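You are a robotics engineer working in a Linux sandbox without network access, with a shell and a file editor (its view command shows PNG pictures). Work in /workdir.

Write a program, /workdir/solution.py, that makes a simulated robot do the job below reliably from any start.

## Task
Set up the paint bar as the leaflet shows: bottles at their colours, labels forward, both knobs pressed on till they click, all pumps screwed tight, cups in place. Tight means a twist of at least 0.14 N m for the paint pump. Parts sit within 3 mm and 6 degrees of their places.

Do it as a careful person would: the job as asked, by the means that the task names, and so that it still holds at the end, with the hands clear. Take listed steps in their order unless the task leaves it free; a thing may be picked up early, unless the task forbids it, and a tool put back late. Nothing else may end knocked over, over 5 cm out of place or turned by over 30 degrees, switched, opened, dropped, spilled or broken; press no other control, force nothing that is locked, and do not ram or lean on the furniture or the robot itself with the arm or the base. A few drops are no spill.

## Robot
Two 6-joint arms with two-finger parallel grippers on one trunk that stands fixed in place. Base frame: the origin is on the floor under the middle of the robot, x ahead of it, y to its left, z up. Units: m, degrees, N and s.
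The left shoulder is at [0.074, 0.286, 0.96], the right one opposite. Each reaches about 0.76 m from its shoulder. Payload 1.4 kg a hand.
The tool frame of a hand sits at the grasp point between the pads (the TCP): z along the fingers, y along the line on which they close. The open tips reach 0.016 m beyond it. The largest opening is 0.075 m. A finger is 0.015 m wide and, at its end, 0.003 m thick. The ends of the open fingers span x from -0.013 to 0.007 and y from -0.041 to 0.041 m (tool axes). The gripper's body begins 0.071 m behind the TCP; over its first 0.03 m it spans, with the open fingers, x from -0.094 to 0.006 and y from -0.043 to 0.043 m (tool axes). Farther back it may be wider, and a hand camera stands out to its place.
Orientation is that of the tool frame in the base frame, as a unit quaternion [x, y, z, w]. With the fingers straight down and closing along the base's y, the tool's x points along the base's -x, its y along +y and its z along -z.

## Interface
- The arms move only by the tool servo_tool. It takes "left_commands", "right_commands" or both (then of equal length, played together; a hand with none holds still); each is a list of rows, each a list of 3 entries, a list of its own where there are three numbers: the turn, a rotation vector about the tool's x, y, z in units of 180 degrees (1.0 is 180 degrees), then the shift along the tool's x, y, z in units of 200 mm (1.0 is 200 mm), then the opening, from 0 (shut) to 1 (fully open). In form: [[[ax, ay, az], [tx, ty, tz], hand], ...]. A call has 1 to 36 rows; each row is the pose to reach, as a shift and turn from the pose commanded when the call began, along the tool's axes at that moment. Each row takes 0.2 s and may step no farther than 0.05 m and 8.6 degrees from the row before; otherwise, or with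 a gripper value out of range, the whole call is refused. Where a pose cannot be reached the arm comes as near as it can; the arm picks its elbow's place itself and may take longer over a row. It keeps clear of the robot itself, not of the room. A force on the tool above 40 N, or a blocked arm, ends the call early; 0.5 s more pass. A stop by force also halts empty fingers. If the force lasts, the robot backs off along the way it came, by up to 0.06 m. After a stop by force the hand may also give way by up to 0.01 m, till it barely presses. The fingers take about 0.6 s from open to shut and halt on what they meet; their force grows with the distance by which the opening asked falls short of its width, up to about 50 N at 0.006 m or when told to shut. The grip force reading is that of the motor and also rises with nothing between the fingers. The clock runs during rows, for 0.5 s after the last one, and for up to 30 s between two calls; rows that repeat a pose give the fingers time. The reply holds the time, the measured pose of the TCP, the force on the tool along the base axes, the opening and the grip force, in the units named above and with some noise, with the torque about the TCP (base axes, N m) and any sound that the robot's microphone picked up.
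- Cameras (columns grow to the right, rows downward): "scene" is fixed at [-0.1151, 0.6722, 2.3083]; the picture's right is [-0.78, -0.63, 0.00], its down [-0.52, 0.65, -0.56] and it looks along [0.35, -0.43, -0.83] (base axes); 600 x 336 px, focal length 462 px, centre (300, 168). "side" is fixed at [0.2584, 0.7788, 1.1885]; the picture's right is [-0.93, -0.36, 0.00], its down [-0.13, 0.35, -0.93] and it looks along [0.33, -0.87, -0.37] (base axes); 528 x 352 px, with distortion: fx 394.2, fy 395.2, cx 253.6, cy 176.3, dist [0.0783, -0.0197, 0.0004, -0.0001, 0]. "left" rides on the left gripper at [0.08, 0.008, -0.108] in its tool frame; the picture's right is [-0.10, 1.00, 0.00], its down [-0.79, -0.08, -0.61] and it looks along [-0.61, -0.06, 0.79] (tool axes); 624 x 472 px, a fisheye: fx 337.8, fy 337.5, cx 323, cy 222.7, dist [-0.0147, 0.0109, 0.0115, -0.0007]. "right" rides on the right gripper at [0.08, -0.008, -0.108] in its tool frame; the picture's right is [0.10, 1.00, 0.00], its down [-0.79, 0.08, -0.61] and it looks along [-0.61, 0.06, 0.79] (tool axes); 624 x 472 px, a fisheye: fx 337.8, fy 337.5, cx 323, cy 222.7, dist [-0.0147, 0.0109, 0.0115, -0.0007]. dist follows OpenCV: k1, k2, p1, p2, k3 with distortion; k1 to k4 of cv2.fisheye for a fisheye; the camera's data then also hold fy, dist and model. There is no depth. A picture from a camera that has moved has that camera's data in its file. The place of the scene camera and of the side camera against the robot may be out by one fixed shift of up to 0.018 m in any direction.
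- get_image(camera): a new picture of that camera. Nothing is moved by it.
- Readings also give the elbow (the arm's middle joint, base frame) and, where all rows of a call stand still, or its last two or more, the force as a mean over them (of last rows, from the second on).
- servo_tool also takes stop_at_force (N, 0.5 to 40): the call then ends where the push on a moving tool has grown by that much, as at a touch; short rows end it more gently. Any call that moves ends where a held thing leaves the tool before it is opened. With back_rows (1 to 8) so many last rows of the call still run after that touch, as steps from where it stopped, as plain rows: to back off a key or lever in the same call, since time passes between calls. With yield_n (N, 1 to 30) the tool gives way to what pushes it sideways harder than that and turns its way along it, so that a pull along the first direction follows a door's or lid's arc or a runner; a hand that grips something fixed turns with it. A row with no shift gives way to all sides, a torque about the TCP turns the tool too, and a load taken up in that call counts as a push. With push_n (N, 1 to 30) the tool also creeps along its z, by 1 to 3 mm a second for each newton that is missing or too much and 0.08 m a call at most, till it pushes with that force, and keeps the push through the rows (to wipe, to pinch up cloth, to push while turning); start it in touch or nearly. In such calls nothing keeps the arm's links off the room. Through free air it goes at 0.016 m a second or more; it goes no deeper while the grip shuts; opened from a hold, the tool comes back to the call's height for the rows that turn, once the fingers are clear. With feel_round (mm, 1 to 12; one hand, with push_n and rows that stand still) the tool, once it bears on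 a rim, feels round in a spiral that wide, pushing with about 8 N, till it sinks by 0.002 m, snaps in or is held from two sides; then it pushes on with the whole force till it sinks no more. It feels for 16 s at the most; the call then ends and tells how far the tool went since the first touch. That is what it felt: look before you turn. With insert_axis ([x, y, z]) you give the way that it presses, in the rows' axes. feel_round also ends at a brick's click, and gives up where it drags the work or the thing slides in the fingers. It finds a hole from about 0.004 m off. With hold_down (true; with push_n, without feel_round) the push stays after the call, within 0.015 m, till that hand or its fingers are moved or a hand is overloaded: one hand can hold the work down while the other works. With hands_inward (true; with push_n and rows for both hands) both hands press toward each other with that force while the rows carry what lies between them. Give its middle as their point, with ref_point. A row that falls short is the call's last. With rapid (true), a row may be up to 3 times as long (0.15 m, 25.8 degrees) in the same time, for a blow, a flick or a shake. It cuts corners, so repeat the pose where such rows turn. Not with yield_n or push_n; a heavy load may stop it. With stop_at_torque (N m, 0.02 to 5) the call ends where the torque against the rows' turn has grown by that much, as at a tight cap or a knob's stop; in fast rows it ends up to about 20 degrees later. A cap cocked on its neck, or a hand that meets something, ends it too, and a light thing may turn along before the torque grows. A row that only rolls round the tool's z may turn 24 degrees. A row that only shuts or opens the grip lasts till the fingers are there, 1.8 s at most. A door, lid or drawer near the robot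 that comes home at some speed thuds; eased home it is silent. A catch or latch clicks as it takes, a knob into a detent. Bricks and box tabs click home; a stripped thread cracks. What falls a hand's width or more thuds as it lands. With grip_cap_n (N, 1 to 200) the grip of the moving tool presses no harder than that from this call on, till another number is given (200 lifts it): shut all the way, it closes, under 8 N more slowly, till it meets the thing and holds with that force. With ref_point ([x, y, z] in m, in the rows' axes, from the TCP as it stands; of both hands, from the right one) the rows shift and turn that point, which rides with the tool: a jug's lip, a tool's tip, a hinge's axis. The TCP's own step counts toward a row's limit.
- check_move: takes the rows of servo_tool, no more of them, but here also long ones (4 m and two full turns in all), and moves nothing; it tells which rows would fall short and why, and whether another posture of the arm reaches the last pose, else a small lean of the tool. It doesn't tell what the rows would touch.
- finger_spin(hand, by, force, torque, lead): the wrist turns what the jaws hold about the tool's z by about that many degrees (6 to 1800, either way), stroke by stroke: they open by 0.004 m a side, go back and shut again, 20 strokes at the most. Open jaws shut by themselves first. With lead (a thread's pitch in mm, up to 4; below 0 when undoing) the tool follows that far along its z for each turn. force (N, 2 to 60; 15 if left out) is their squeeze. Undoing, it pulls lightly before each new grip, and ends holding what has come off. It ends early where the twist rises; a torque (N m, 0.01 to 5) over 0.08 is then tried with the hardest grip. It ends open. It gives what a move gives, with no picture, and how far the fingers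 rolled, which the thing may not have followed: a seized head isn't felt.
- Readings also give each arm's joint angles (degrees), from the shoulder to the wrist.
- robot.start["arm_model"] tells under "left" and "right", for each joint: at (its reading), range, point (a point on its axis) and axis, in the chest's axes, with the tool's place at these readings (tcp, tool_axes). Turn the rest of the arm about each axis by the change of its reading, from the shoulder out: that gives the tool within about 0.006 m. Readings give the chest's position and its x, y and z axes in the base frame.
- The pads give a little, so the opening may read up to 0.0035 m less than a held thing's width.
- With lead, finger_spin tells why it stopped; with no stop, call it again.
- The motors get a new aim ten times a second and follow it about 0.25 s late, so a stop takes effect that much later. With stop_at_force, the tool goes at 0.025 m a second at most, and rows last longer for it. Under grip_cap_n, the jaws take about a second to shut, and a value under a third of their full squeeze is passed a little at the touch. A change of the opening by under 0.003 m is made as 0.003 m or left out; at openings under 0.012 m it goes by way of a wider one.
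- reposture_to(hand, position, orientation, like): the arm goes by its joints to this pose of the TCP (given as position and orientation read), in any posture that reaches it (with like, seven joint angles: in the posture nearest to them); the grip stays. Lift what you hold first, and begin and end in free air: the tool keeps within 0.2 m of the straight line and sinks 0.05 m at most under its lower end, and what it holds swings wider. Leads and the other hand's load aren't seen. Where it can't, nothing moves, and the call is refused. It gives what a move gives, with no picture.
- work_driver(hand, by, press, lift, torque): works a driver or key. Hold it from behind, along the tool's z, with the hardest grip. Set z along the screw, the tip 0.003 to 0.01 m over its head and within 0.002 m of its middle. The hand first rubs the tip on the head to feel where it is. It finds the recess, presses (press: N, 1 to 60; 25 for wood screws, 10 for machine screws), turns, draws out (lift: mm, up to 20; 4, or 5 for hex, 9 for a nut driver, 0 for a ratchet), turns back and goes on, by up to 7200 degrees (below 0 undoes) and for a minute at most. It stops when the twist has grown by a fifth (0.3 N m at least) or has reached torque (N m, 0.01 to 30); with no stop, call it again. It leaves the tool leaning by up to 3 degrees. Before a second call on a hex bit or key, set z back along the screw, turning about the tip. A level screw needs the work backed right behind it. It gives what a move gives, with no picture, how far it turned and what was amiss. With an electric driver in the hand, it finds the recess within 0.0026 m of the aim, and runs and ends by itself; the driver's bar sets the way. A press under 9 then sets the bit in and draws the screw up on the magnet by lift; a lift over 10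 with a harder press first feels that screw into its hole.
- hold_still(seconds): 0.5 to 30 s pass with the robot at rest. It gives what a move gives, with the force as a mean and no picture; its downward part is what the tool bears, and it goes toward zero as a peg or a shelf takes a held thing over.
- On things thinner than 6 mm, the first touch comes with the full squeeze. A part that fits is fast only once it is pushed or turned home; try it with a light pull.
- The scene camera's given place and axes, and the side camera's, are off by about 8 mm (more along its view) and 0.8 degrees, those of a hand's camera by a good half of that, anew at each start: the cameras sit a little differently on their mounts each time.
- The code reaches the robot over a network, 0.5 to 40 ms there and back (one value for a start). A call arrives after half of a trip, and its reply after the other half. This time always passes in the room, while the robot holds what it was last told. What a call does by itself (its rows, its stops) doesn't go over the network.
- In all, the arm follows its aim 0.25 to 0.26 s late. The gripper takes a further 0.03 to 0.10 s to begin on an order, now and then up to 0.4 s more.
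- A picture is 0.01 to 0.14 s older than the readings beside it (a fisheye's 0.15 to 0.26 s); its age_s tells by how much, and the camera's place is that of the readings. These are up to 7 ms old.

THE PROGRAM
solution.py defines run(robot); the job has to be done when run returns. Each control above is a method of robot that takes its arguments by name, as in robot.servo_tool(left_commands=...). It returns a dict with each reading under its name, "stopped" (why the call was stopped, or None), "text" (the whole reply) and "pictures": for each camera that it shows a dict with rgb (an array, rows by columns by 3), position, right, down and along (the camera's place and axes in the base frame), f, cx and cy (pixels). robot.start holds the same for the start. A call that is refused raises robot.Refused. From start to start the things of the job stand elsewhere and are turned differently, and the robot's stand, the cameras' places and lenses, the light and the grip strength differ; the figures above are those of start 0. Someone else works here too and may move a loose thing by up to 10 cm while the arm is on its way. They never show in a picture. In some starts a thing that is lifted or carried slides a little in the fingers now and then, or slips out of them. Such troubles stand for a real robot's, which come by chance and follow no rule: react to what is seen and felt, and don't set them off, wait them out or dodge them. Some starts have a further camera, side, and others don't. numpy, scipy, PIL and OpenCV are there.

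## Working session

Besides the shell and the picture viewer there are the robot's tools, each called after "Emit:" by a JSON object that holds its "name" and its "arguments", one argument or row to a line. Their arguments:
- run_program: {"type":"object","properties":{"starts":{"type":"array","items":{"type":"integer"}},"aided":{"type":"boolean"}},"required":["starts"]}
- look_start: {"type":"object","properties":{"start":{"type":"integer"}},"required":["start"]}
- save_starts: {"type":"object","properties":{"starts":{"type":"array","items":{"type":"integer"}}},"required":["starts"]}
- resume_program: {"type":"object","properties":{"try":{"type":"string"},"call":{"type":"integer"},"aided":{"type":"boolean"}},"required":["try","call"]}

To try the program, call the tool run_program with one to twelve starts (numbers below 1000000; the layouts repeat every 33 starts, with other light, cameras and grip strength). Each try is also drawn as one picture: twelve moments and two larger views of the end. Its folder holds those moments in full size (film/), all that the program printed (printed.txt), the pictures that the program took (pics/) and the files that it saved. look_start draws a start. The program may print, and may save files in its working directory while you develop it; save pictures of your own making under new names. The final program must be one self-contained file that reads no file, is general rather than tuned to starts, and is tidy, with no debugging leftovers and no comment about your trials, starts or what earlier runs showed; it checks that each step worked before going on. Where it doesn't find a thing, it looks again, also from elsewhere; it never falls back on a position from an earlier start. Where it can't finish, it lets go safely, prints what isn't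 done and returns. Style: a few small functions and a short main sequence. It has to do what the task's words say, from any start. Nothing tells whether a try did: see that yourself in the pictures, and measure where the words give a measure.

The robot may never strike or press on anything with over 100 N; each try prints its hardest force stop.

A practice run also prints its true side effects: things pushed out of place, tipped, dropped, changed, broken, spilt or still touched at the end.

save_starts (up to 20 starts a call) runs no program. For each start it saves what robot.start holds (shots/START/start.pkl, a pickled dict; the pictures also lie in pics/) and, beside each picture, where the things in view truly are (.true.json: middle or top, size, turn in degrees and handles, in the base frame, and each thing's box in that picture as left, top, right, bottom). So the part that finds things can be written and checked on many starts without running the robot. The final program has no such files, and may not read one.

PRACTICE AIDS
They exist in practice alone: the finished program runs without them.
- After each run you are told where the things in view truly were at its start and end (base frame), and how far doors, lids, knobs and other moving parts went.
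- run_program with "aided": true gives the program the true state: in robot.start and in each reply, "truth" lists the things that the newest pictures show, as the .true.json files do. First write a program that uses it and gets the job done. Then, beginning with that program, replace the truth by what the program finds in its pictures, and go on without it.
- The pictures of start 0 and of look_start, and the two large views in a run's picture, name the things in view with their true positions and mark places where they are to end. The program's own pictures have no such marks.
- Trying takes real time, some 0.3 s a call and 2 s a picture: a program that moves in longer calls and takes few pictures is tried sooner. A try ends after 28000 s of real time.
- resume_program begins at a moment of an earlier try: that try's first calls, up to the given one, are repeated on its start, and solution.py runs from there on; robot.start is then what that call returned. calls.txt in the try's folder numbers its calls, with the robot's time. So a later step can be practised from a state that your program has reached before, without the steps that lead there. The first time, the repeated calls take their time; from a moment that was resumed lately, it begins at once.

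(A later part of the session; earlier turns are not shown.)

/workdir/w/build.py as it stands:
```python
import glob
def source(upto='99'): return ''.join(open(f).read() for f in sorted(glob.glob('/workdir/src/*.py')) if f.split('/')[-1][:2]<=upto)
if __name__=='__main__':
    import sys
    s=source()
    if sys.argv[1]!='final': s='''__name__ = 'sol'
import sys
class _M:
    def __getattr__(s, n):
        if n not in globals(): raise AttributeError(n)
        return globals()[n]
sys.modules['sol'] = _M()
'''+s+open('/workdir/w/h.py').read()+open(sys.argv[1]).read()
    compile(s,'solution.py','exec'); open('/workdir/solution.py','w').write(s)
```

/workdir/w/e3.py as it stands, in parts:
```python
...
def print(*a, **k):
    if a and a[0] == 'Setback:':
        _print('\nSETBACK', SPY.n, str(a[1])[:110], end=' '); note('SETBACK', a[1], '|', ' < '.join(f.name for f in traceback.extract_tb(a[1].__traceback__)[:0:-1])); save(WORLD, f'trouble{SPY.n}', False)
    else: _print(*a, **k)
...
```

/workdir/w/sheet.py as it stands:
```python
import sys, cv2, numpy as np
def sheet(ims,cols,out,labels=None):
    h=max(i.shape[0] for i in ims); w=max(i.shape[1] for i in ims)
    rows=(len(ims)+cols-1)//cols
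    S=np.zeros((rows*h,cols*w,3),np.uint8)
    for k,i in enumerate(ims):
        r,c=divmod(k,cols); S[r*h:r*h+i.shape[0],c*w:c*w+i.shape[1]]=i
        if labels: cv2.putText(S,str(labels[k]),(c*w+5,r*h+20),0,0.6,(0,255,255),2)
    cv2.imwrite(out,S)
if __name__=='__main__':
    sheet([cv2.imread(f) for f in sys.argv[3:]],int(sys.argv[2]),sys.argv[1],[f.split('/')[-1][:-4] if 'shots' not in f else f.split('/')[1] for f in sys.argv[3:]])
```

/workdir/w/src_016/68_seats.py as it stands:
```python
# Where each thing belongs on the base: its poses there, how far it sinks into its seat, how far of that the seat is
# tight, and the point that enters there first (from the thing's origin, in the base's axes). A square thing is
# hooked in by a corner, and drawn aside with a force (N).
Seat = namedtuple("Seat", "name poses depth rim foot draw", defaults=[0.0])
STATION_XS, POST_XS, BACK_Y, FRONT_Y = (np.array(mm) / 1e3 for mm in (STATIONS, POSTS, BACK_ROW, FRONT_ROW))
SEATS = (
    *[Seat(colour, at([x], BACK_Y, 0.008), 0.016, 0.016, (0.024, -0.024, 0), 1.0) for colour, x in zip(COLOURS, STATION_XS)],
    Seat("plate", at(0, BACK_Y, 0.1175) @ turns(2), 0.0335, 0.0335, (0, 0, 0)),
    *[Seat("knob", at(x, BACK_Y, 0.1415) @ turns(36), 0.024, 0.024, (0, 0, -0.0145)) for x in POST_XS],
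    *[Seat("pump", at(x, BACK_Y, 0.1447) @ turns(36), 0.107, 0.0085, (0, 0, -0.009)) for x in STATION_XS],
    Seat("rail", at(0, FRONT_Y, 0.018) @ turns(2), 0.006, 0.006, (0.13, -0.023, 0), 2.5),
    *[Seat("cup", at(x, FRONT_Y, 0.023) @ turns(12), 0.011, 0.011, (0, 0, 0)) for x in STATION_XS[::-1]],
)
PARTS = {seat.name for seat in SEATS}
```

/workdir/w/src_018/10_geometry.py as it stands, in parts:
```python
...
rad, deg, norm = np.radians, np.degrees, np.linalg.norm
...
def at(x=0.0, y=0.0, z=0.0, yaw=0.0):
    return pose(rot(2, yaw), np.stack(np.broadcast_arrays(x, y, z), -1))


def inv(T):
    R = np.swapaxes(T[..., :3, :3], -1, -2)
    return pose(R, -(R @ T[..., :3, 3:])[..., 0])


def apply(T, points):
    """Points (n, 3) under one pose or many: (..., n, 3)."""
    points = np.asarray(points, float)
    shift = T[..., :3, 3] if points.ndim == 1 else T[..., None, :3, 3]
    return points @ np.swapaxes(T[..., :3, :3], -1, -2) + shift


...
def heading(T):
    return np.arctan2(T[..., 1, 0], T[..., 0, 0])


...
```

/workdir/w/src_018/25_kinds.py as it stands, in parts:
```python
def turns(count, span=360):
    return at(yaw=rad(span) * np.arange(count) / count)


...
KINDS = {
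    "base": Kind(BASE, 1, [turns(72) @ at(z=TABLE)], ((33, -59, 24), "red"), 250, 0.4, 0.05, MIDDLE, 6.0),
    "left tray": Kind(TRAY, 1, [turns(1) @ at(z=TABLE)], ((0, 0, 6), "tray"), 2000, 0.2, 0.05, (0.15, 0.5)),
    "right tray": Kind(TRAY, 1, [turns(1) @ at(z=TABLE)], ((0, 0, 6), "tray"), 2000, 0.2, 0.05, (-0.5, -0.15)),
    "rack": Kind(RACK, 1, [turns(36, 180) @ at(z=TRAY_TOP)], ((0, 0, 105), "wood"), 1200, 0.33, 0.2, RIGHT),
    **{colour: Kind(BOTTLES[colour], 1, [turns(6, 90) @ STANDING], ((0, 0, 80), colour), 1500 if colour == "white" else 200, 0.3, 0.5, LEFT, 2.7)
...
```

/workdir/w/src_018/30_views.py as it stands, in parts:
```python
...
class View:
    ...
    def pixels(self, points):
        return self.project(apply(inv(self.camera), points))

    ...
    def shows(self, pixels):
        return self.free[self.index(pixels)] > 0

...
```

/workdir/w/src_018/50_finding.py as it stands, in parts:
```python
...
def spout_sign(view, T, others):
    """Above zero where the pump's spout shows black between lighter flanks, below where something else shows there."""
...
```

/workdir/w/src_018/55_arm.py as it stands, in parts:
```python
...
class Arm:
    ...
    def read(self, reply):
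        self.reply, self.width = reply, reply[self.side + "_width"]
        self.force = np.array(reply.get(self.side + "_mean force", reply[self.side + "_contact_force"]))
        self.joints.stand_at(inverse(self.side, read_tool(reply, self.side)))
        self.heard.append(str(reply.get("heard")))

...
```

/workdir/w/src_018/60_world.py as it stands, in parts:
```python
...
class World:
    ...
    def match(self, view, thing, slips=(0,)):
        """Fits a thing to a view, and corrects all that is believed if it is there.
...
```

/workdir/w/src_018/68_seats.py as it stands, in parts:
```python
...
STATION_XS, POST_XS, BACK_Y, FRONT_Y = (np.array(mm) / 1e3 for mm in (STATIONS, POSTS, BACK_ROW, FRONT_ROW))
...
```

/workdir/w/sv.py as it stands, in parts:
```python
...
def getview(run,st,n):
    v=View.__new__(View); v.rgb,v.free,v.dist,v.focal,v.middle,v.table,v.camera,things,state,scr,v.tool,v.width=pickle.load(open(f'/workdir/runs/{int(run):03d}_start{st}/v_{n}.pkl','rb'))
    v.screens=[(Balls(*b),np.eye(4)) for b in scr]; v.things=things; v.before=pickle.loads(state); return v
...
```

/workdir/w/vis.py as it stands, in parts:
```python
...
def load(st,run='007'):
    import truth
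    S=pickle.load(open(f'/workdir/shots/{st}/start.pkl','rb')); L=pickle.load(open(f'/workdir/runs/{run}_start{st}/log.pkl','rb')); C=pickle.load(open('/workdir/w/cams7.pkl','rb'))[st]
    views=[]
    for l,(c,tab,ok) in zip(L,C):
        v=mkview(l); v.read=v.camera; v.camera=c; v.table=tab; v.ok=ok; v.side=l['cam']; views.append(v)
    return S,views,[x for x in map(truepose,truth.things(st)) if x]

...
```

View /workdir/w/a.png

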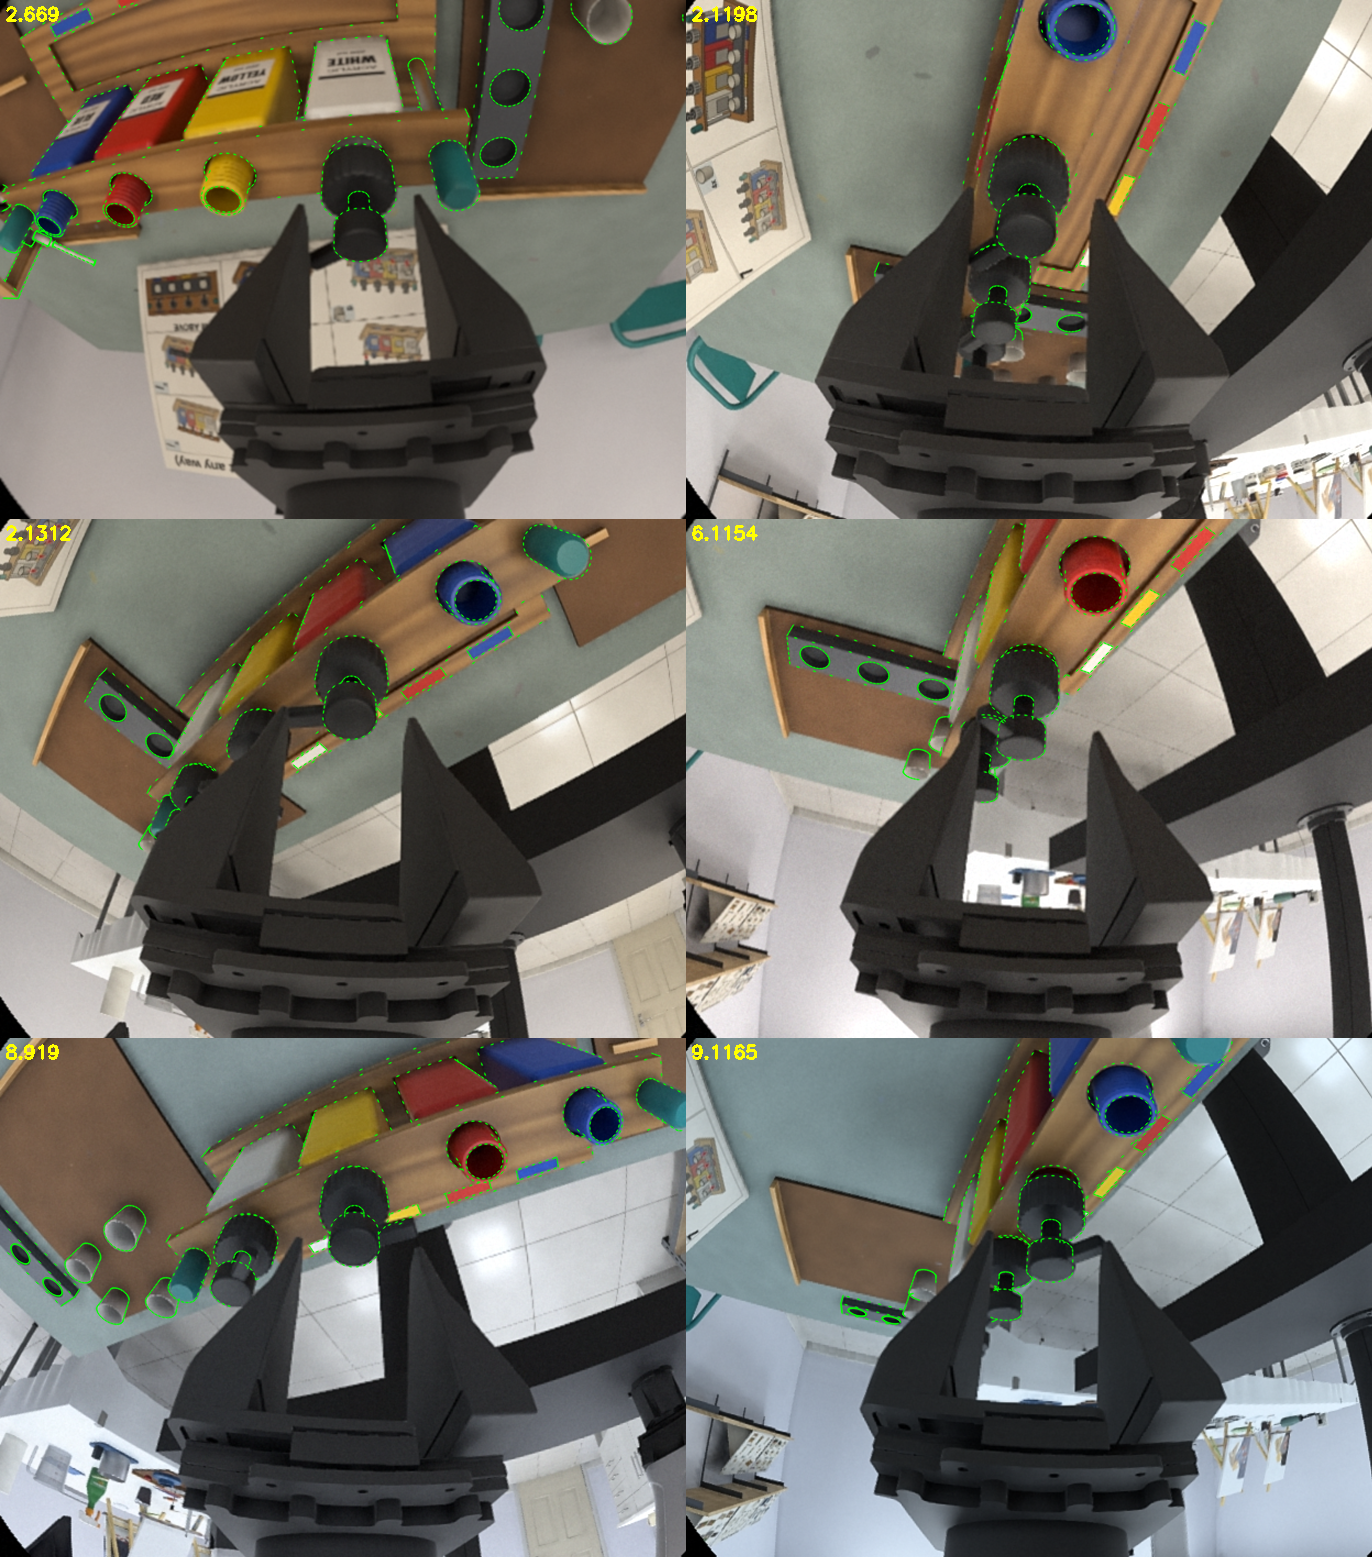

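```bash
cd /workdir && for s in 2 9; do echo == $s; grep -E "^#  (stroke|SETBACK|sits .*pump|width.*pump|done pump)" runs/018_start$s/log.txt | sed -E 's/ +/ /g; s/z \[[^]]*\]//; s/\| [a-z_]+ < .*//' | cut -c1-150 | head -42; done; cat src/65_grips.py | sed -n 1,64p
```

```text
== 2
# width 11.1 pump true [ 409. -108. 32.] yaw -176 tilt 90  | mine [ 410.2 -105.8 33.9] yaw -175.5 tilt 90.5
# width 32.3 pump true [ 73. -125. 26.] yaw -85 tilt 90  | mine [ 74.5 -125.3 25.4] yaw -85.4 tilt 89.5
# sits -0.3 pump true [-103. 31. 109.] yaw -100 tilt 1  | mine [-105. 30.9 108.1] yaw 170.0 tilt 0.4
# stroke right 15 w 32.5 15.1 pump true [-103. 31. 109.] yaw -100 tilt 0  | mine [-104.2 31.7 108.5] yaw 170.0 tilt 0.3
# SETBACK the left arm has met something 
# stroke right 15 w 32.0 14.3 pump true [-95. 34. 108.] yaw 128 tilt 0  | mine [-93.9 33.8 107.1] yaw 30.0 tilt 0.3
# stroke left 13 w 32.1 14.6 pump true [-100. 26. 106.] yaw -12 tilt 0  | mine [-101. 25.5 105.8] yaw -110.0 tilt 0.2
# stroke left 16 w 32.1 14.5 pump true [-103. 34. 105.] yaw -131 tilt 0  | mine [-102.4 33.6 104.4] yaw 130.0 tilt 1.4
# stroke left 16 w 32.5 15.1 pump true [-95. 29. 104.] yaw 74 tilt 1  | mine [-103.5 32. 103.2] yaw 150.0 tilt 1.6
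# stroke right 13 w 32.1 15.1 pump true [-104. 30. 103.] yaw -76 tilt 0  | mine [-104.7 28.3 101.4] yaw -160.0 tilt 1.0
# done pump true [-104. 32. 102.] yaw -101 tilt 0  | mine [-104.7 28.3 101.4] yaw -160.0 tilt 1.0
# width 11.2 pump true [322. 84. 32.] yaw -69 tilt 90  | mine [323.4 86.6 31.6] yaw 95.8 tilt 90.6
# width 31.6 pump true [ 42. -119. 24.] yaw -78 tilt 90  | mine [ 44.6 -118.5 22.3] yaw -75.7 tilt 89.8
# sits -0.7 pump true [-37. 32. 108.] yaw -115 tilt 0  | mine [-37. 34.1 107.7] yaw 140.3 tilt 0.5
# stroke left 14 w 31.5 14.9 pump true [-36. 33. 109.] yaw -115 tilt 0  | mine [-37.3 34.1 108. ] yaw 140.0 tilt 0.3
# stroke right 16 w 32.3 14.9 pump true [-28. 32. 108.] yaw 115 tilt 0  | mine [-28. 33.5 106.9] yaw 30.0 tilt 0.3
# stroke left 11 w 32.1 14.6 pump true [-36. 26. 106.] yaw -34 tilt 0  | mine [-35.9 25.6 105.6] yaw -120.0 tilt 0.4
# stroke right 14 w 31.6 14.7 pump true [-37. 33. 106.] yaw -133 tilt 1  | mine [-38. 33.5 104.9] yaw 150.0 tilt 0.3
# stroke right 16 w 32.0 14.2 pump true [-28. 30. 105.] yaw 97 tilt 1  | mine [-27.2 30.6 103.8] yaw 0.0 tilt 0.3
# stroke right 16 w 31.6 14.9 pump true [-37. 27. 103.] yaw -54 tilt 1  | mine [-37.3 27. 102.5] yaw -140.0 tilt 0.3
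# done pump true [-38. 33. 102.] yaw -117 tilt 0  | mine [-38.6 29.7 102.3] yaw -170.0 tilt 0.3
# width 32.1 pump true [409. 40. 21.] yaw 75 tilt 90  | mine [409.9 44.2 20.3] yaw 77.7 tilt 90.2
# sits 0.1 pump true [ 30. 33. 109.] yaw -127 tilt 0  | mine [ 29.2 34.3 108.7] yaw 140.0 tilt 0.2
# stroke right 17 w 31.6 14.5 pump true [ 29. 33. 109.] yaw -127 tilt 0  | mine [ 29. 34.1 108.2] yaw 140.0 tilt 0.2
# stroke right 21 w 32.3 14.6 pump true [ 38. 29. 107.] yaw 74 tilt 0  | mine [ 38.1 28.8 106. ] yaw -20.0 tilt 0.1
# SETBACK the right arm has met something 
# stroke right 21 w 32.6 15.0 pump true [ 29. 29. 107.] yaw -105 tilt 2  | mine [ 27.1 29.3 105.1] yaw -180.0 tilt 0.3
# stroke right 20 w 32.0 14.6 pump true [ 39. 27. 104.] yaw 61 tilt 0  | mine [ 38.3 28.9 103.6] yaw -20.0 tilt 0.3
# SETBACK the right arm has met something 
# SETBACK the right arm has met something 
# stroke right 16 w 32.1 14.7 pump true [ 29. 33. 103.] yaw -124 tilt 0  | mine [ 28.8 34.8 102.2] yaw 135.0 tilt 0.2
# done pump true [ 29. 34. 102.] yaw -128 tilt 0  | mine [ 31.3 36.3 101.9] yaw 105.0 tilt 0.2
# width 4.4 pump true [340. 182. 28.] yaw 39 tilt 91  | mine [331.2 177.8 33.9] yaw -138.6 tilt 89.3
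# width 31.5 pump true [-325. -17. 34.] yaw -175 tilt 89  | mine [-326. -18.9 33.9] yaw -177.5 tilt 88.9
# sits 0.2 pump true [ 95. 32. 109.] yaw -115 tilt 1  | mine [ 93.4 32.6 108.6] yaw 169.9 tilt 0.5
# stroke right 20 w 32.6 14.9 pump true [ 94. 31. 109.] yaw -112 tilt 1  | mine [ 93.5 31.3 108.6] yaw 170.0 tilt 0.0
# stroke right 21 w 31.8 14.6 pump true [104. 27. 107.] yaw 62 tilt 0  | mine [104.5 28.4 106.9] yaw -20.0 tilt 0.1
# stroke right 15 w 32.5 14.2 pump true [ 95. 34. 105.] yaw -136 tilt 0  | mine [ 96.4 35.4 105.6] yaw 120.0 tilt 0.1
# stroke right 22 w 32.1 15.0 pump true [105. 29. 104.] yaw 84 tilt 0  | mine [104.9 29.5 104.4] yaw -10.0 tilt 0.1
# stroke right 18 w 32.0 14.0 pump true [ 94. 31. 103.] yaw -110 tilt 1  | mine [ 94.3 33.4 102.8] yaw 150.0 tilt 0.0
# done pump true [ 94. 33. 102.] yaw -117 tilt 0  | mine [ 94.3 33.4 102.8] yaw 150.0 tilt 0.0
# SETBACK the left arm was stopped in row 8 (left hand): the held thing left the tool; the commanded pose is now the measured one 
== 9
# width 18.0 pump true [338. -4. 28.] yaw 14 tilt 89  | mine [339.7 -5.5 29.3] yaw 12.0 tilt 89.7
# width 31.9 pump true [307. 36. 30.] yaw -62 tilt 90  | mine [306.3 35.1 26.9] yaw -64.6 tilt 89.4
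# sits -0.2 pump true [-104. 28. 109.] yaw -63 tilt 0  | mine [-104.8 33. 108.3] yaw 170.0 tilt 0.2
# stroke left 24 w 32.2 14.1 pump true [-105. 28. 108.] yaw -64 tilt 0  | mine [-104.9 31.2 108.7] yaw 180.0 tilt 0.1
# stroke left 24 w 32.2 14.7 pump true [-95. 28. 107.] yaw 66 tilt 0  | mine [-93.8 29.1 106.8] yaw -20.0 tilt 0.1
# stroke left 19 w 32.2 15.3 pump true [-101. 35. 105.] yaw -164 tilt 0  | mine [-101. 36.4 104.8] yaw 110.0 tilt 0.1
# stroke left 20 w 32.2 14.8 pump true [-98. 25. 103.] yaw 17 tilt 0  | mine [-98. 25.4 103.2] yaw -80.0 tilt 0.0
# done pump true [-104. 28. 102.] yaw -64 tilt 0  | mine [-104.7 30.1 102.5] yaw -170.0 tilt 0.0
# width 11.3 pump true [416. 64. 31.] yaw -169 tilt 90  | mine [418.3 62. 32.1] yaw -169.1 tilt 90.4
# width 31.9 pump true [481. -2. 23.] yaw 177 tilt 91  | mine [482. -6.4 24.3] yaw 179.2 tilt 90.2
# sits -0.3 pump true [-39. 31. 108.] yaw -91 tilt 0  | mine [-39.2 32. 108.1] yaw 179.8 tilt 0.5
# stroke left 24 w 31.9 14.7 pump true [-39. 31. 108.] yaw -91 tilt 0  | mine [-38.4 32.2 108.5] yaw 170.0 tilt 0.1
# stroke left 24 w 31.9 15.4 pump true [-30. 27. 107.] yaw 40 tilt 0  | mine [-27.9 28.3 106.6] yaw -30.0 tilt 0.1
# stroke left 19 w 32.5 15.4 pump true [-35. 35. 105.] yaw 176 tilt 1  | mine [-33.9 36.8 104.5] yaw 100.0 tilt 0.1
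# stroke left 18 w 32.2 15.0 pump true [-34. 25. 103.] yaw -4 tilt 0  | mine [-34.9 25.8 103. ] yaw -110.0 tilt 0.1
# done pump true [-39. 31. 102.] yaw -92 tilt 0  | mine [-34.4 36.8 101.8] yaw 105.0 tilt 0.1
# width 18.0 pump true [416. 218. 23.] yaw -22 tilt 87  | mine [420.1 218.1 23.4] yaw -34.3 tilt 87.2
# width 31.9 pump true [501. 52. 25.] yaw -13 tilt 90  | mine [504.2 50.6 24. ] yaw -13.4 tilt 88.6
# sits -0.1 pump true [ 28. 34. 109.] yaw -121 tilt 1  | mine [ 30. 34.6 108.2] yaw 140.0 tilt 0.8
# stroke left 15 w 32.5 14.7 pump true [ 29. 34. 109.] yaw -120 tilt 0  | mine [ 28.5 33.6 108.3] yaw 150.0 tilt 0.2
# SETBACK the fingers missed the pump 
# SETBACK the right arm has met something 
# SETBACK the right arm has met something 
# SETBACK the right arm has met something 
# SETBACK the right arm has met something 
# SETBACK the right arm has met something 
# SETBACK the right arm has met something 
# ---------------------------------------------------------------- ways to hold the things

GRIP = np.dtype([("pose", float, (4, 4)), ("width", float), ("opening", float), ("cost", float), ("final", bool), ("skew", float)])
ROUND = np.arange(0, 360, 10)


def grips(point, depth, width, opening, azimuths, tilts, rolls=(0, 180), best=0, cost=0.0, final=True, skews=(0,)):
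    """Grips in a thing's own axes (mm, degrees), with the finger tips this deep past the point.
    The point is turned by each azimuth. Those that are not final only serve to lay the thing elsewhere.
    Fingers that come skew swing the thing round as they shut."""
    azimuth, tilt, roll, skew = grid(azimuths, tilts, rolls, skews)
    found = np.zeros(len(tilt), GRIP)
    points = rot(2, rad(azimuth)) @ np.array(point) / 1e3
    found["pose"] = tool_pose(points, rad(azimuth), rad(tilt), rad(roll)) @ at(z=depth / 1e3 - 0.016)
    found["width"], found["opening"], found["final"], found["skew"] = width / 1e3, opening / 1e3, final, rad(skew)
    found["cost"] = cost + abs(tilt - best) / 60 + abs(skew) / 12
    return found


def as_taken(grips):
    """The grips as the fingers come to them."""
    taken = grips.copy()
    taken["pose"] = grips["pose"] @ at(yaw=grips["skew"])
    return taken


def usable(shape, *families):
    """The grips in which the hand, but for its finger tips, is clear of the thing, both shut and open."""
    found = np.concatenate(families)
    for version, key, room in ((np.copy, "width", 0.004), (as_taken, "opening", 0.0)):
        balls = hand_balls(found[key] + room)
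        free = clearance([(shape, np.eye(4))], apply(version(found)["pose"], balls[..., :3]), balls[..., 3])
        found = found[((free > np.clip(-0.1 * balls[..., 2] - 0.002, 0.0005, 0.01)) | (balls[..., 2] > 0.004)).all(1)]
    return found


GRIPS = {
    "base": usable(BASE, *[grips((way * BACK_ROW, 0, 24), 9, 16.6, 42, [90 * way], (0, 15, 30, 45)) for way in (1, -1)],
                   *[grips((x, way * 61.4, 24), 9, 11.3, 36, [90 - 90 * way], (0, 15, 30, 45), cost=0.5) for way in (1, -1) for x in (33, -33)]),
    **{colour: usable(BOTTLES[colour], *[grips((0, 0, 123.5), 10, 22, 50, ROUND, [tilt], best=20) for tilt in (0, 15, 30, 45, 60, 75, 88)])
       for colour in COLOURS},
    "plate": usable(PLATE, grips((0, 0, 4), 5, 42, 62, (0, 180), (0, 10, 20, 30, 45))),
    "knob": usable(KNOB, *[grips((0, 0, 3), depth, 18.4, 36, ROUND, np.arange(0, 140, 10), best=45, cost=cost) for depth, cost in ((6.5, 0), (3.5, 0.5))],
                   grips((0, 0, 0), 5, 29, 44, ROUND, [90], (90, 270), best=90, cost=1, final=False)),
    "pump": usable(PUMP, *[grips((0, 0, z), depth, 33, 50, ROUND, np.arange(0, 130, 10), best=30, cost=cost) for z, depth, cost in ((0, 9, 0), (2, 4, 0.4))],
                   *[grips((0, 0, z), 4.5, width, width + 18, ROUND, np.arange(30, 151, 15), best=90, cost=cost, final=False)
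                     for z, width, cost in ((-22, 12, 0.5), (-55, 6, 1), (30, 21, 1))],
                   *[grips((0, 0, z), 4, 6, 20, ROUND, np.arange(30, 151, 10), best=90, cost=cost, final=False, skews=(-26, -13, 0, 13, 26))
                     for z, cost in ((-78, 1.2), (-100, 1.5))],
                   grips((-12, 0, 0), 4, 18, 28, ROUND, [90], (90, 270), best=90, cost=1, final=False)),
    "rail": usable(RAIL, grips((0, 0, 10), 4, 46, 66, (0, 180), (0, 15, 30, 45), final=False),
                   grips((2, 0, 16), 6, 32, 44, (90, 270), (0, 20, 40, 45, 50), best=45),
                   *[grips((x, y, 16), 6, 6, 20, (0, 180), (0, 15, 30), cost=0.5) for x in (33, -33) for y in (20, -20)]),
    "cup": usable(CUP, grips((0, 0, 29), 7, 38, 53, ROUND, (0, 15, 30, 45), best=15)),
}
# From above, with the wrist over the thing: the shut fingers just over a knob, and the grips that turn a pump.
WORKING_GRIPS = {
    "knob": usable(KNOB, grips((0, 0, 14.5), -5, 0, 0, ROUND, (5, 10, 15, 25), [0], best=10)),
    "pump": usable(Shape(PUMP.solids, bulges=[Prism(None, 12, 18, 26, 35, 21.5)]),
                   grips((0, 0, 3), 5, 33, 45, ROUND, (5, 15, 25, 35), [0], best=15),
                   grips((-2, 0, 30), 4, 21, 34, (-20, -10, 0, 10, 20, 160, 170, 180, 190, 200), (5, 15, 25, 35), [0], best=15, cost=9)),
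}
```

```bash
cd /workdir && cat src/30_views.py | sed -n 1,75p; cat w/vis.py | head -30
```

```text
# ---------------------------------------------------------------- pictures

def hand_parts(width):
    """The corners of the hand's convex parts in the tool frame: three for each finger, then the body."""
    slices = ((0.016, -0.002, 0.003), (-0.010, -0.026, 0.007), (-0.035, -0.050, 0.017), (-0.058, -0.094, 0.024))
    rings = [[(x, y, z) for x in (back, 0.007) for y in (width / 2, width / 2 + thick)] for z, back, thick in slices]
    parts = [np.array(a + b) * [1, way, 1] for way in (1, -1) for a, b in zip(rings, rings[1:])]
    return parts + [np.stack(grid((-0.094, 0.006), (-0.048, 0, 0.048), (-0.057, -0.09, -0.13)), 1)]


class View:
    """A picture of a hand camera, with the camera's pose and a mask of what its own hand leaves free."""

    def __init__(self, picture, width, mount):
        self.rgb, self.dist = np.ascontiguousarray(picture["rgb"]), picture["dist"]
        self.focal, self.middle = np.array([picture["f"], picture["fy"]]), np.array([picture["cx"], picture["cy"]])
        self.camera, self.table = np.eye(4), np.full(3, 140.0)
        self.free = np.zeros(self.rgb.shape[:2], np.uint8)
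        self.free[3:-3, 3:-3] = 1
        for part in hand_parts(width) if mount is not None else ():
            corners = apply(inv(mount), part)
            outline = cv2.convexHull(self.project((corners + corners[:, None]).reshape(-1, 3)).astype(np.int32))
            cv2.fillConvexPoly(self.free, outline, 0)
            cv2.polylines(self.free, [outline], True, 0, 7)

    def project(self, points):
        radius = np.hypot(points[..., 0], points[..., 1]) + 1e-9
        angle = np.minimum(np.arctan2(radius, points[..., 2]), 1.4)
        stretch = angle * np.polyval([*self.dist[::-1], 1], angle * angle) / radius
        return self.middle + self.focal * points[..., :2] * stretch[..., None]

    def pixels(self, points):
        return self.project(apply(inv(self.camera), points))

    def index(self, pixels):
        height, width = self.free.shape
        return np.clip(pixels[..., 1] + 0.5, 0, height - 1).astype(int), np.clip(pixels[..., 0] + 0.5, 0, width - 1).astype(int)

    def shows(self, pixels):
        return self.free[self.index(pixels)] > 0

    def sees(self, points, others):
        """Which of the points the picture shows, with these shapes at these poses in the way."""
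        seen = self.shows(self.pixels(points))
        seen[seen] = unhidden(self.camera[:3, 3], points[seen], others)
        return seen

    def colours(self, pixels):
        flat = pixels.reshape(len(pixels), -1, 2).astype(np.float32)
        found = cv2.remap(self.rgb, flat, None, cv2.INTER_LINEAR, borderMode=cv2.BORDER_REPLICATE)
        return found.reshape(pixels.shape[:-1] + (3,)).astype(np.float32)

    @cached_property
    def chances(self):
        """For each paint, how likely each pixel shows it (0 to 255, at half size)."""
        tints = tint(cv2.resize(self.rgb, None, fx=0.5, fy=0.5, interpolation=cv2.INTER_AREA) / np.float32(self.table), np.float32(1))
        likely = np.stack([(1 + strangeness(tints, k) / 8) ** -5.5 / PAINT_SPREAD[k].prod() for k in PAINT.values()], -1)
        return (255 * likely / (likely.sum(-1, keepdims=True) + 3)).astype(np.uint8)

    def votes(self, points, paints):
        """How well the picture agrees that the points have these paints, and whether it shows them at all."""
        rows, columns = self.index(self.pixels(points))
        shown = self.free[rows, columns]
        return self.chances[rows // 2, columns // 2, paints] * shown / 255, shown

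    def edges_near(self, pixels, normals, paints, reach):
        """The best edges across each normal: their offsets in pixels, and their merits from 0 to 1."""
        steps = np.arange(-reach - 3, reach + 4)
        line = pixels[:, None] + steps[:, None] * normals[:, None]
        sideways = np.array([-2.0, -1, 0, 1, 2])[:, None, None] * (normals[:, ::-1] * [1, -1])[:, None, None]
        colours = self.colours(line[:, None] + sideways).mean(1)
        change = norm(colours[:, 2:] - colours[:, :-2], axis=-1)
        before, here, after = change[:, 1:-3], change[:, 2:-2], change[:, 3:-1]
        inner, outer = tint(colours[:, 1:-5], self.table), tint(colours[:, 5:-1], self.table)
        contrast = np.minimum(norm((inner - outer) * [2, 2, 1], axis=-1), 2.5 * here / (colours[:, 3:-3].mean(-1) + 25))
import sys,pickle,os
os.environ.setdefault('OMP_NUM_THREADS','1')
sys.path.insert(0,'/workdir/w')
import build; exec(build.source())
from sheet import sheet
np.set_printoptions(suppress=True,linewidth=170,precision=2)
def picpose(p): return pose(np.array([p['right'],p['down'],p['along']]).T,p['position'])
def toolpose(r,s): return pose(Rotation.from_quat(r[s+'_orientation']).as_matrix(),r[s+'_position'])
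def draw(view,items,scale=2,others=(),im=None):
    if im is None: im=cv2.resize(view.rgb[...,::-1],None,fx=scale,fy=scale,interpolation=cv2.INTER_CUBIC)
    for shape,T,col in items:
        px,n,pa,_=view.outline(shape,T,[o for o in others if o[1] is not T])
        for p,d in zip(px,n):
            t=d[::-1]*[1,-1]*1.2; a,b=(((p+k*t+0.5)*scale-0.5)*16 for k in(1,-1))
            cv2.line(im,tuple(a.astype(int).tolist()),tuple(b.astype(int).tolist()),col,1,cv2.LINE_AA,4)
    return im
def tablecolour(rgb):
    x=rgb.reshape(-1,3)[::7].astype(float)+1; c=np.log(x); a=c[:,0]-c[:,1]; b=c[:,2]-c[:,1]
    g=np.log(rgb[395:465,260:360].reshape(-1,3).mean(0)+1); a0,b0=g[0]-g[1],g[2]-g[1]
    m=(abs(a-a0+0.11)<0.06)&(abs(b-b0+0.03)<0.08)&(x[:,1]>70)
    return np.median(x[m],0)
def truepose(t):
    n=t['name']; y=rad(t['yaw']); c=t['centre']
    if 'base' in n: return BASE,at(c[0],c[1],0.74,y)
    if 'bottle' in n and t['tilt']==0: return BOTTLES[n.split()[0]],at(c[0],c[1],c[2]-0.068,y)
    if 'rail' in n: return RAIL,at(c[0],c[1],c[2]-0.008,y)
    if 'plate' in n: return PLATE,at(c[0],c[1],c[2]-0.004,y)
    if 'cup' in n: return CUP,at(c[0],c[1],c[2]-0.016,y)
def skew(v): return np.cross(np.eye(3),v)
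def camdoubt(v,T,a=0.05,d=0.012):
```

```bash
cd /workdir && cat src/70_planning.py; cat src/68_seats.py
```

```text
# ---------------------------------------------------------------- planning

Plan = namedtuple("Plan", "cost arm grip place")
NO_PLAN = Plan(np.inf, None, None, None)


def strain(arm, qs):
    """A cost for coming near the joints' ends, and for leaning far out."""
    room = arm.joints.room(qs)
    return np.where(room > rad(3), 0.12 / np.maximum(room, 0.01) + 2 * np.maximum(qs[..., 1] - rad(48), 0), np.inf)


def tightness(arm, solids, qs, widths):
    """A cost for coming near the solids; the finger tips may come nearest. The narrowest ways are a last resort."""
    centres, radii = arm.balls(qs, widths)
    allowance = np.minimum(0.002 + 0.11 * norm(centres[..., :1, :] - centres, axis=-1), 0.018)
    allowance[..., len(FINGER_BALLS):2 * len(FINGER_BALLS)] = allowance[..., :len(FINGER_BALLS)]
    share = (clearance(solids, centres, radii) / allowance).min(-1)
    return np.where(share > 0.15, 1 / np.clip(share, 0.15, 2) + 5 * (share < 0.4), np.inf)


def rate(world, arm, thing, places, grips, lift, enough=150):
    """What it costs to take or put the thing at each place with each grip: (places, grips).
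    The likeliest grips are rated first, till enough good ones are found."""
    tools, solids = places[:, None] @ grips["pose"], world.obstacles(thing, *world.arms)
    widths = np.stack([grips[key] for key in ("opening", "opening", "width", "width")], 1)

    def postures(pairs):
        T = tools[tuple(pairs.T)]
        return arm.joints.solve(np.stack([T, T @ BACK_OFF, shifted(T, UP * lift), shifted(T, UP * lift / 2)], 1))

    outermost = hand_balls(grips["opening"])[:, OUTERMOST]
    lowest = ((outermost[..., :3] * tools[..., None, 2, :3]).sum(-1) - outermost[..., 3]).min(-1) + tools[..., 2, 3]
    pairs = np.argwhere((lowest > TABLE) & (arm.joints.room(arm.joints.solve(tools)) > 0))
    qs, (strains, rated) = postures(pairs), np.full((2, len(places), len(grips)), np.inf)
    strains[tuple(pairs.T)] = strain(arm, qs).max(-1) + np.where(abs(qs - qs[:, :1]).max((-1, -2)) < 1, 0, np.inf)
    pairs = np.stack(np.broadcast_arrays(np.arange(len(places)), np.argsort(strains + grips["cost"], 1).T), -1).reshape(-1, 2)
    pairs = pairs[np.isfinite(strains[tuple(pairs.T)])]
    for _ in range(20):
        part, pairs = np.split(pairs[(rated < 6).sum(1)[pairs[:, 0]] < max(enough / len(places), 4)], [300])
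        if len(part):
            rated[tuple(part.T)] = strains[tuple(part.T)] + tightness(arm, solids, postures(part), widths[part[:, 1]]).max(-1)
    return rated


def pick_lift(thing):
    """How far a thing is raised straight up: a pump that hangs must clear its hole."""
    if thing.name == "pump" and lean(thing.pose) < 1:
        return 0.125
    return 0.01 if thing.name in ("pump", "knob") else 0.03


def taking_costs(world, arm, thing, grips):
    """After a setback chance has a say, so that the same grip is not tried over and over."""
    chance = 0.7 * min(world.setbacks, 2) * world.rng.random(len(grips))
    return rate(world, arm, thing, thing.pose[None], as_taken(grips), pick_lift(thing))[0] + grips["cost"] + chance


def free_places(world, thing, keep_out=(), count=1500, tries=15000):
    """Random poses in which the thing could rest on the table or a tray, well clear of the others."""
    rng, shape, middle = world.rng, thing.shape, world.base.pose[1, 3]
    rests = np.array([group[0] for group in thing.kind.rests])
    if thing.name == "pump":
        roll = np.arctan2(thing.pose[2, 1], -thing.pose[2, 0])
        rests = lying(0) @ at(yaw=np.r_[rad([-61, 61]), np.sign(roll) * np.clip(abs(roll), rad(61), rad(120))])
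    yaws = np.where(rng.random(tries) < 0.25, rng.choice((0, np.pi), tries), rng.uniform(-np.pi, np.pi, tries))
    places = at(world.edge + rng.uniform(0.04, 0.32, tries), middle + rng.uniform(-0.5, 0.5, tries), 0, yaws) @ rng.choice(rests, tries)
    skins = apply(places, shape.skin[::1 + len(shape.skin) // 40])
    floors = world.floor(np.concatenate([skins + (x, y, 0) for x, y in ((0.012, 0.012), (-0.012, -0.012))], 1))
    level = (np.ptp(floors, axis=1) == 0) & (skins[..., 0].min(1) > world.edge + 0.02) & (abs(skins[..., 1] - middle).max(1) < 0.52)
    places = shifted(places[level], np.outer(floors[level, 0] - apply(places[level], shape.skin)[..., 2].min(1), UP))
    solids = world.solids(thing, *world.arms, *world.named("left tray", "right tray"))
    return places[clearance([*solids, *keep_out], apply(places, shape.skin[::1 + len(shape.skin) // 60])).min(1) > 0.018][:count]


def best_of(costs, count):
    return np.argsort(costs)[:min(count, np.isfinite(costs).sum())]


def assorted(world, costs, count):
    """So many of the cheaper choices, but not all alike."""
    return best_of(costs + np.where(costs > np.sort(costs)[:count // 3].max(), world.rng.uniform(0, 2.5, len(costs)), 0), count)


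def plans(world, thing, places, lift, final):
    """The best way to bring the thing to each of the places in one go."""
    found = [Plan(np.inf, None, None, place) for place in places]
    for arm in world.arms:
        grips = GRIPS[thing.name][GRIPS[thing.name]["final"] >= final]
        taking = taking_costs(world, arm, thing, grips)
        if len(some := assorted(world, taking, 150 if final else 45)):
            costs = rate(world, arm, thing, places, grips[some], lift) + taking[some]
            found = [Plan(row.min(), arm, grips[some[row.argmin()]], old.place) if row.min() < old.cost else old
                     for row, old in zip(costs, found)]
    return found


def prospects(world, thing, places, seats, lift):
    """What it would cost to seat the thing from each of the places. A poor place counts by how like a good one it is."""
    onward, grips = np.full(len(places), 20.0), GRIPS[thing.name][GRIPS[thing.name]["final"]]
    for arm in world.arms:
        putting = rate(world, arm, thing, seats[::1 + len(seats) // 12], grips, lift, 1500).min(0) + grips["cost"]
        if len(some := assorted(world, putting, 300)) > 2:
            onward = np.minimum(onward, np.sort(rate(world, arm, thing, places, grips[some], 0.03) + putting[some], 1)[:, 2])
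    poses = (places[:, :3] * (1, 0, 3, 10)).reshape(len(places), -1)
    return np.minimum(onward, (onward + 6 + cdist(poses, poses)).min(1))


def plan_move(world, thing, seats, lift, fair):
    """The best way to bring the thing to one of its seats or, if that costs more than is fair, to a place from
    which it can get there. Tells also whether it is the former."""
    direct = min(plans(world, thing, seats, lift, True), key=lambda plan: plan.cost)
    if direct.cost < fair:
        return direct, True
    steps = sorted(plans(world, thing, free_places(world, thing), 0.03, False), key=lambda plan: (not plan.arm, plan.cost > 7))
    steps = steps[:240] + steps[240:][-80:]
    if not any(plan.arm for plan in steps):
        return direct, True
    totals = prospects(world, thing, np.array([plan.place for plan in steps]), seats, lift) + [0.5 * plan.cost for plan in steps]
    return (direct, True) if direct.cost < totals.min() + 1 else (steps[totals.argmin()], False)


def plan_stroke(world, thing, grips, way, lift):
    """The grip with which the thing can be moved farthest along a way from where it is, and that part of the way."""
    best = NO_PLAN
    for arm in world.arms:
        some = grips[assorted(world, rate(world, arm, thing, thing.pose[None], grips, lift)[0] + grips["cost"], 60)]
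        shut = some.copy()
        shut["opening"] = some["width"]
        ending, passing = (rate(world, arm, thing, way, each, 0.01, np.inf) for each in (some, shut))
        passing[1:][abs(np.diff(arm.joints.solve(way[:, None] @ some["pose"]), axis=0)).max(-1) > 0.4] = np.inf
        fits = np.logical_and.accumulate(passing < 4) & (ending < 4)
        costs = np.where(fits, np.arange(len(way))[::-1, None] + some["cost"] + ending + ending[0], np.inf)[1:]
        if costs.size and costs.min() < best.cost:
            last, grip = np.unravel_index(costs.argmin(), costs.shape)
            best = Plan(costs.min(), arm, some[grip], way[:last + 2])
    return best


def upright(arm, qs):
    """The nearest joint readings at which the arm's load does not lean."""
    tools = arm.joints.place(qs)
    axis = (tools @ arm.load.local)[..., :3, 2]
    turn = unit(np.cross(axis, UP)) * np.arccos(np.clip(axis[..., 2:], -1, 1))
    return arm.joints.solve(nudged(tools, np.concatenate([turn, 0 * turn], -1)))


class Router:
    """Finds a way for an arm and its load between two postures, by straight legs between a few stops."""

    def __init__(self, world, arm, goal):
        self.arm, self.rng, self.solids = arm, world.rng, world.obstacles(arm, arm.load)
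        self.level = arm.load and arm.load.name in (*COLOURS, "plate", "rail", "cup")
        self.ends = np.array([arm.joints.q, goal])
        self.end_centres, radii = self.balls(self.ends)
        self.end_room = clearance(self.solids, self.end_centres, radii)

    def balls(self, qs):
        centres, radii = self.arm.balls(qs)
        if not self.arm.load:
            return centres, radii
        skin = self.arm.load.shape.skin[::1 + len(self.arm.load.shape.skin) // 90]
        return np.concatenate([centres, apply(self.arm.joints.place(qs) @ self.arm.load.local, skin)], 1), np.r_[radii, 0 * skin[:, 0]]

    def free(self, qs):
        """Whether the postures keep a margin, which may shrink towards what the two ends have."""
        centres, radii = self.balls(qs)
        near_ends = np.minimum(0.7 * self.end_room, self.end_room - 0.002) + 7 * self.margin * norm(centres[:, None] - self.end_centres, axis=-1)
        fits = (clearance(self.solids, centres, radii) > np.minimum(near_ends.min(1), self.margin)).all(1)
        return fits & (self.arm.joints.room(qs) > min(rad(1), self.arm.joints.room(self.ends).min() - 0.01))

    def leg(self, a, b):
        path = np.linspace(a, b, int(abs(b - a) @ (30, 30, 22, 14, 10, 8)) + 3)
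        if self.level:
            level, shares = upright(self.arm, path), np.linspace(0, 1, len(path))[:, None]
            path = level + (1 - shares) * (a - level[0]) + shares * (b - level[-1])
        if abs(np.diff(path, axis=0)).max() < 0.25 and self.free(path[::4]).all() and self.free(path).all():
            return path[1:]

    def stops(self, count):
        """The two ends, postures raised and drawn back from them, and such postures at random in between."""
        def raised(qs, up, back):
            tools = self.arm.joints.place(qs)
            inward = unit((shoulder(self.arm.side) - tools[:, :3, 3]) * (1, 1, 0))
            return shifted(tools, UP * up + inward * back)

        near = [raised(self.ends, up, back) for up in (0.04, 0.08, 0.13) for back in (0, up / 2)]
        near += [self.arm.joints.place(self.ends) @ at(z=-back) for back in (0.04, 0.09)]
        near += [shifted(raised(self.ends, 0.015, 0), aside) for aside in self.rng.normal(size=(count // 12, 3)) * (0.06, 0.06, 0)]
        shares, scatter, up, back = self.rng.uniform((-0.3, 0.02, -0.05, -0.05), (1.3, 0.6, 0.28, 0.15), (count, 1, 4)).transpose(2, 0, 1)
        drawn = self.ends[0] + shares.clip(0, 1) * (self.ends[1] - self.ends[0]) + self.rng.normal(size=(count, 6)) * scatter ** 2
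        qs = self.arm.joints.solve(np.concatenate([*near, raised(drawn, up.clip(0), back.clip(0))]))
        qs = upright(self.arm, qs) if self.level else qs
        return np.r_[self.ends, qs[self.free(qs)]]

    def route(self):
        for count, self.margin, power in ((30, 0.022, 1.1), (120, 0.018, 1.4), (180, 0.011, 2), (360, 0.006, 2)):
            stops, legs = self.stops(count), {}
            lengths = cdist(*[stops * (3, 3, 2, 1.5, 1, 1)] * 2) ** power + 0.6
            for _ in range(4 * count):
                before, way = dijkstra(lengths, indices=1, return_predecessors=True)[1], [0]
                while before[way[-1]] >= 0:
                    way.append(before[way[-1]])
                pairs = list(zip(way, way[1:]))
                for pair in pairs:
                    if pair not in legs:
                        legs[pair] = self.leg(*stops[list(pair)])
                    if legs[pair] is None:
                        lengths[pair] = lengths[pair[::-1]] = np.inf
                        break
                else:
                    if pairs:
                        return [legs[pair] for pair in pairs]
                    break


def leaves_room(world, arm, qs, other_qs):
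    """Whether the postures keep clear of the room and of the other arm in its postures, truly and as the robot reads them."""
    other = world.other(arm)
    truly = [(Balls(*other.balls(q)), np.eye(4)) for q in other_qs] + world.obstacles(*world.arms)
    read = [(Balls(*arm_balls(other.side, q, other.width)), np.eye(4)) for q in other_qs]
    return np.minimum(clearance(truly, *arm.balls(qs)), clearance(read, *arm_balls(arm.side, qs, arm.width))).min(1) > 0.026


def viewpoints(world, arm, points, solids, liking, other_qs):
    """Joint readings from which the arm's camera sees the points well, the best first.
    liking(sights, distances) gives a cost for the directions and lengths of the lines of sight."""
    azimuth, tilt, roll, distance = grid(rad(np.arange(0, 360, 20)), rad([0, 20, 40, 60]), rad(np.arange(-90, 91, 45)), (0.17, 0.22, 0.28, 0.36))
    tools = tool_pose(np.zeros(3), azimuth, tilt, roll)
    sights = tools[:, :3, :3] @ unit(np.array([-0.25, 0, 1]))
    eyes = points.mean(0) - distance[:, None] * sights
    qs = arm.joints.solve(shifted(tools, eyes - apply(tools, arm.camera.local[:3, 3])))
    costs = 0.3 * strain(arm, qs) + liking(sights, distance) + 0.05 * norm(qs - arm.joints.q, axis=1)
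    some = best_of(costs, 400)
    some = some[leaves_room(world, arm, qs[some], [world.other(arm).joints.q, *other_qs])][:40]
    hidden = np.array([1 - unhidden(eyes[k], points, solids).mean() for k in some])
    return qs[some[np.argsort(costs[some] + 4 * hidden)]]


# Where each thing belongs on the base: its poses there, and the mouths that it passes on its way in, the highest
# first. For each: how far over its place the thing is then, the point that enters first (from the thing's origin, in
# the base's axes), and the play. A square thing is hooked in by a corner, and drawn aside with a force (N).
Seat = namedtuple("Seat", "name poses mouths draw", defaults=[0.0])
Mouth = namedtuple("Mouth", "rim foot play", defaults=[0.0015])
STATION_XS, POST_XS, BACK_Y, FRONT_Y = (np.array(mm) / 1e3 for mm in (STATIONS, POSTS, BACK_ROW, FRONT_ROW))
SEATS = (
    *[Seat(colour, at([x], BACK_Y, 0.008), [Mouth(0.016, (0.024, -0.024, 0))], 1.0) for colour, x in zip(COLOURS, STATION_XS)],
    Seat("plate", at(0, BACK_Y, 0.1175) @ turns(2), [Mouth(0.0335, (0, 0, 0))]),
    *[Seat("knob", at(x, BACK_Y, 0.1415) @ turns(36), [Mouth(0.024, (0, 0, -0.0145))]) for x in POST_XS],
    *[Seat("pump", at(x, BACK_Y, 0.1447) @ turns(36), [Mouth(0.107, (0, 0, -0.1075), 0.004), Mouth(0.0085, (0, 0, -0.009))]) for x in STATION_XS],
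    Seat("rail", at(0, FRONT_Y, 0.018) @ turns(2), [Mouth(0.006, (0.13, -0.023, 0))], 2.5),
    *[Seat("cup", at(x, FRONT_Y, 0.023) @ turns(12), [Mouth(0.011, (0, 0, 0))]) for x in STATION_XS[::-1]],
)
PARTS = {seat.name for seat in SEATS}
```

```bash
cd /workdir/w && cat > t60.py <<'E'
# dataset: views of seated pumps with true spout yaw (base axes)
from sv import *
import re,glob
def data(run,starts):
    D=[]
    for st in starts:
        L=open(f'/workdir/runs/{run:03d}_start{st}/log.txt').read().split('\n'); looks=[]; done={}
        for l in L:
            if m:=re.match(r'#  look (\d+)',l):
                looks.append(int(m[1]))
                for x,y in done.items(): D.append((st,int(m[1]),x,y,'done'))
            elif m:=re.match(r'#  (stroke|done).*pump true \[ *(-?\d+).*?yaw (-?\d+) tilt',l):
                x=STATION_XS[abs(STATION_XS-int(m[2])/1e3).argmin()]
                if m[1]=='done': done[x]=int(m[3])
                else: D+=[(st,n,x,int(m[3]),'stroke') for n in looks[-2:]]
    return D
if __name__=='__main__':
    D=data(18,[1,2,4,5,6,8,9,10]); rng=np.random.default_rng(0); out=[]
    D=[d for d in D if d[4]=='stroke' or rng.random()<0.3]
    for st,n,x,y,k in D:
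        v=getview(18,st,n); B=[T for nm,T in v.things if nm=='base'][0]
        P=[T for nm,T in v.things if nm=='pump' and norm(apply(inv(B),T[:3,3])[:2]-(x,BACK_Y))<0.01]
        if not P: continue
        P=P[0]; T=at(*P[:3,3],heading(B)+rad(y-90)); c=apply(T,np.array([0,0,0.03])); s=v.camera[:3,3]-c
        if not v.shows(v.pixels(c[None]))[0] or norm(s)>0.3: continue
        others=v.screens+[(KINDS[nm].shape,Q) for nm,Q in v.things if Q is not P]
        sg=np.array([spout_sign(v,Q,others) for Q in T@turns(36)])
        out.append((st,n,x,k,norm(s),deg(np.arcsin(s[2]/norm(s))),sg,T))
    pickle.dump(out,open('spout.pkl','wb')); print(len(out))
E
time python t60.py && python - <<'E'
import pickle,numpy as np
O=pickle.load(open('/workdir/w/spout.pkl','rb'))
e=np.array([(o[6].argmax()*10+180)%360-180 for o in O]); el=np.array([o[5] for o in O]); d=np.array([o[4] for o in O]); mx=np.array([o[6].max() for o in O]); k=np.array([o[3]=='stroke' for o in O])
for a,b in((0,20),(20,35),(35,50),(50,65),(65,90)):
  for d0,d1 in((0,.13),(.13,.2),(.2,.3)):
    m=(el>=a)&(el<b)&(d>=d0)&(d<d1)
    if m.sum(): print(a,b,d0,m.sum(),'ok<=20 %.2f'%(abs(e[m])<=20).mean(),'>40 %.2f'%(abs(e[m])>40).mean(),'max %.2f'%np.median(mx[m]), 'bad strong',((abs(e[m])>30)&(mx[m]>0.3)).sum(),'good strong',((abs(e[m])<=30)&(mx[m]>0.3)).sum())
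E
```

```text
504
0 20 0.13 99 ok<=20 0.43 >40 0.54 max 0.65 bad strong 53 good strong 38
0 20 0.2 31 ok<=20 0.06 >40 0.90 max 0.49 bad strong 23 good strong 1
20 35 0.13 91 ok<=20 0.31 >40 0.58 max 0.46 bad strong 47 good strong 18
20 35 0.2 37 ok<=20 0.41 >40 0.59 max 0.38 bad strong 19 good strong 9
35 50 0 6 ok<=20 0.00 >40 0.67 max 0.13 bad strong 0 good strong 0
35 50 0.13 83 ok<=20 0.51 >40 0.35 max 0.26 bad strong 13 good strong 26
35 50 0.2 18 ok<=20 0.28 >40 0.44 max 0.28 bad strong 6 good strong 2
50 65 0.13 74 ok<=20 0.50 >40 0.32 max 0.24 bad strong 11 good strong 19
50 65 0.2 24 ok<=20 0.38 >40 0.21 max 0.14 bad strong 1 good strong 6
65 90 0.13 4 ok<=20 0.00 >40 1.00 max 0.27 bad strong 1 good strong 0
65 90 0.2 6 ok<=20 0.17 >40 0.83 max 0.05 bad strong 0 good strong 0
real	0m35.763s
user	0m34.946s
sys	0m0.380s
```

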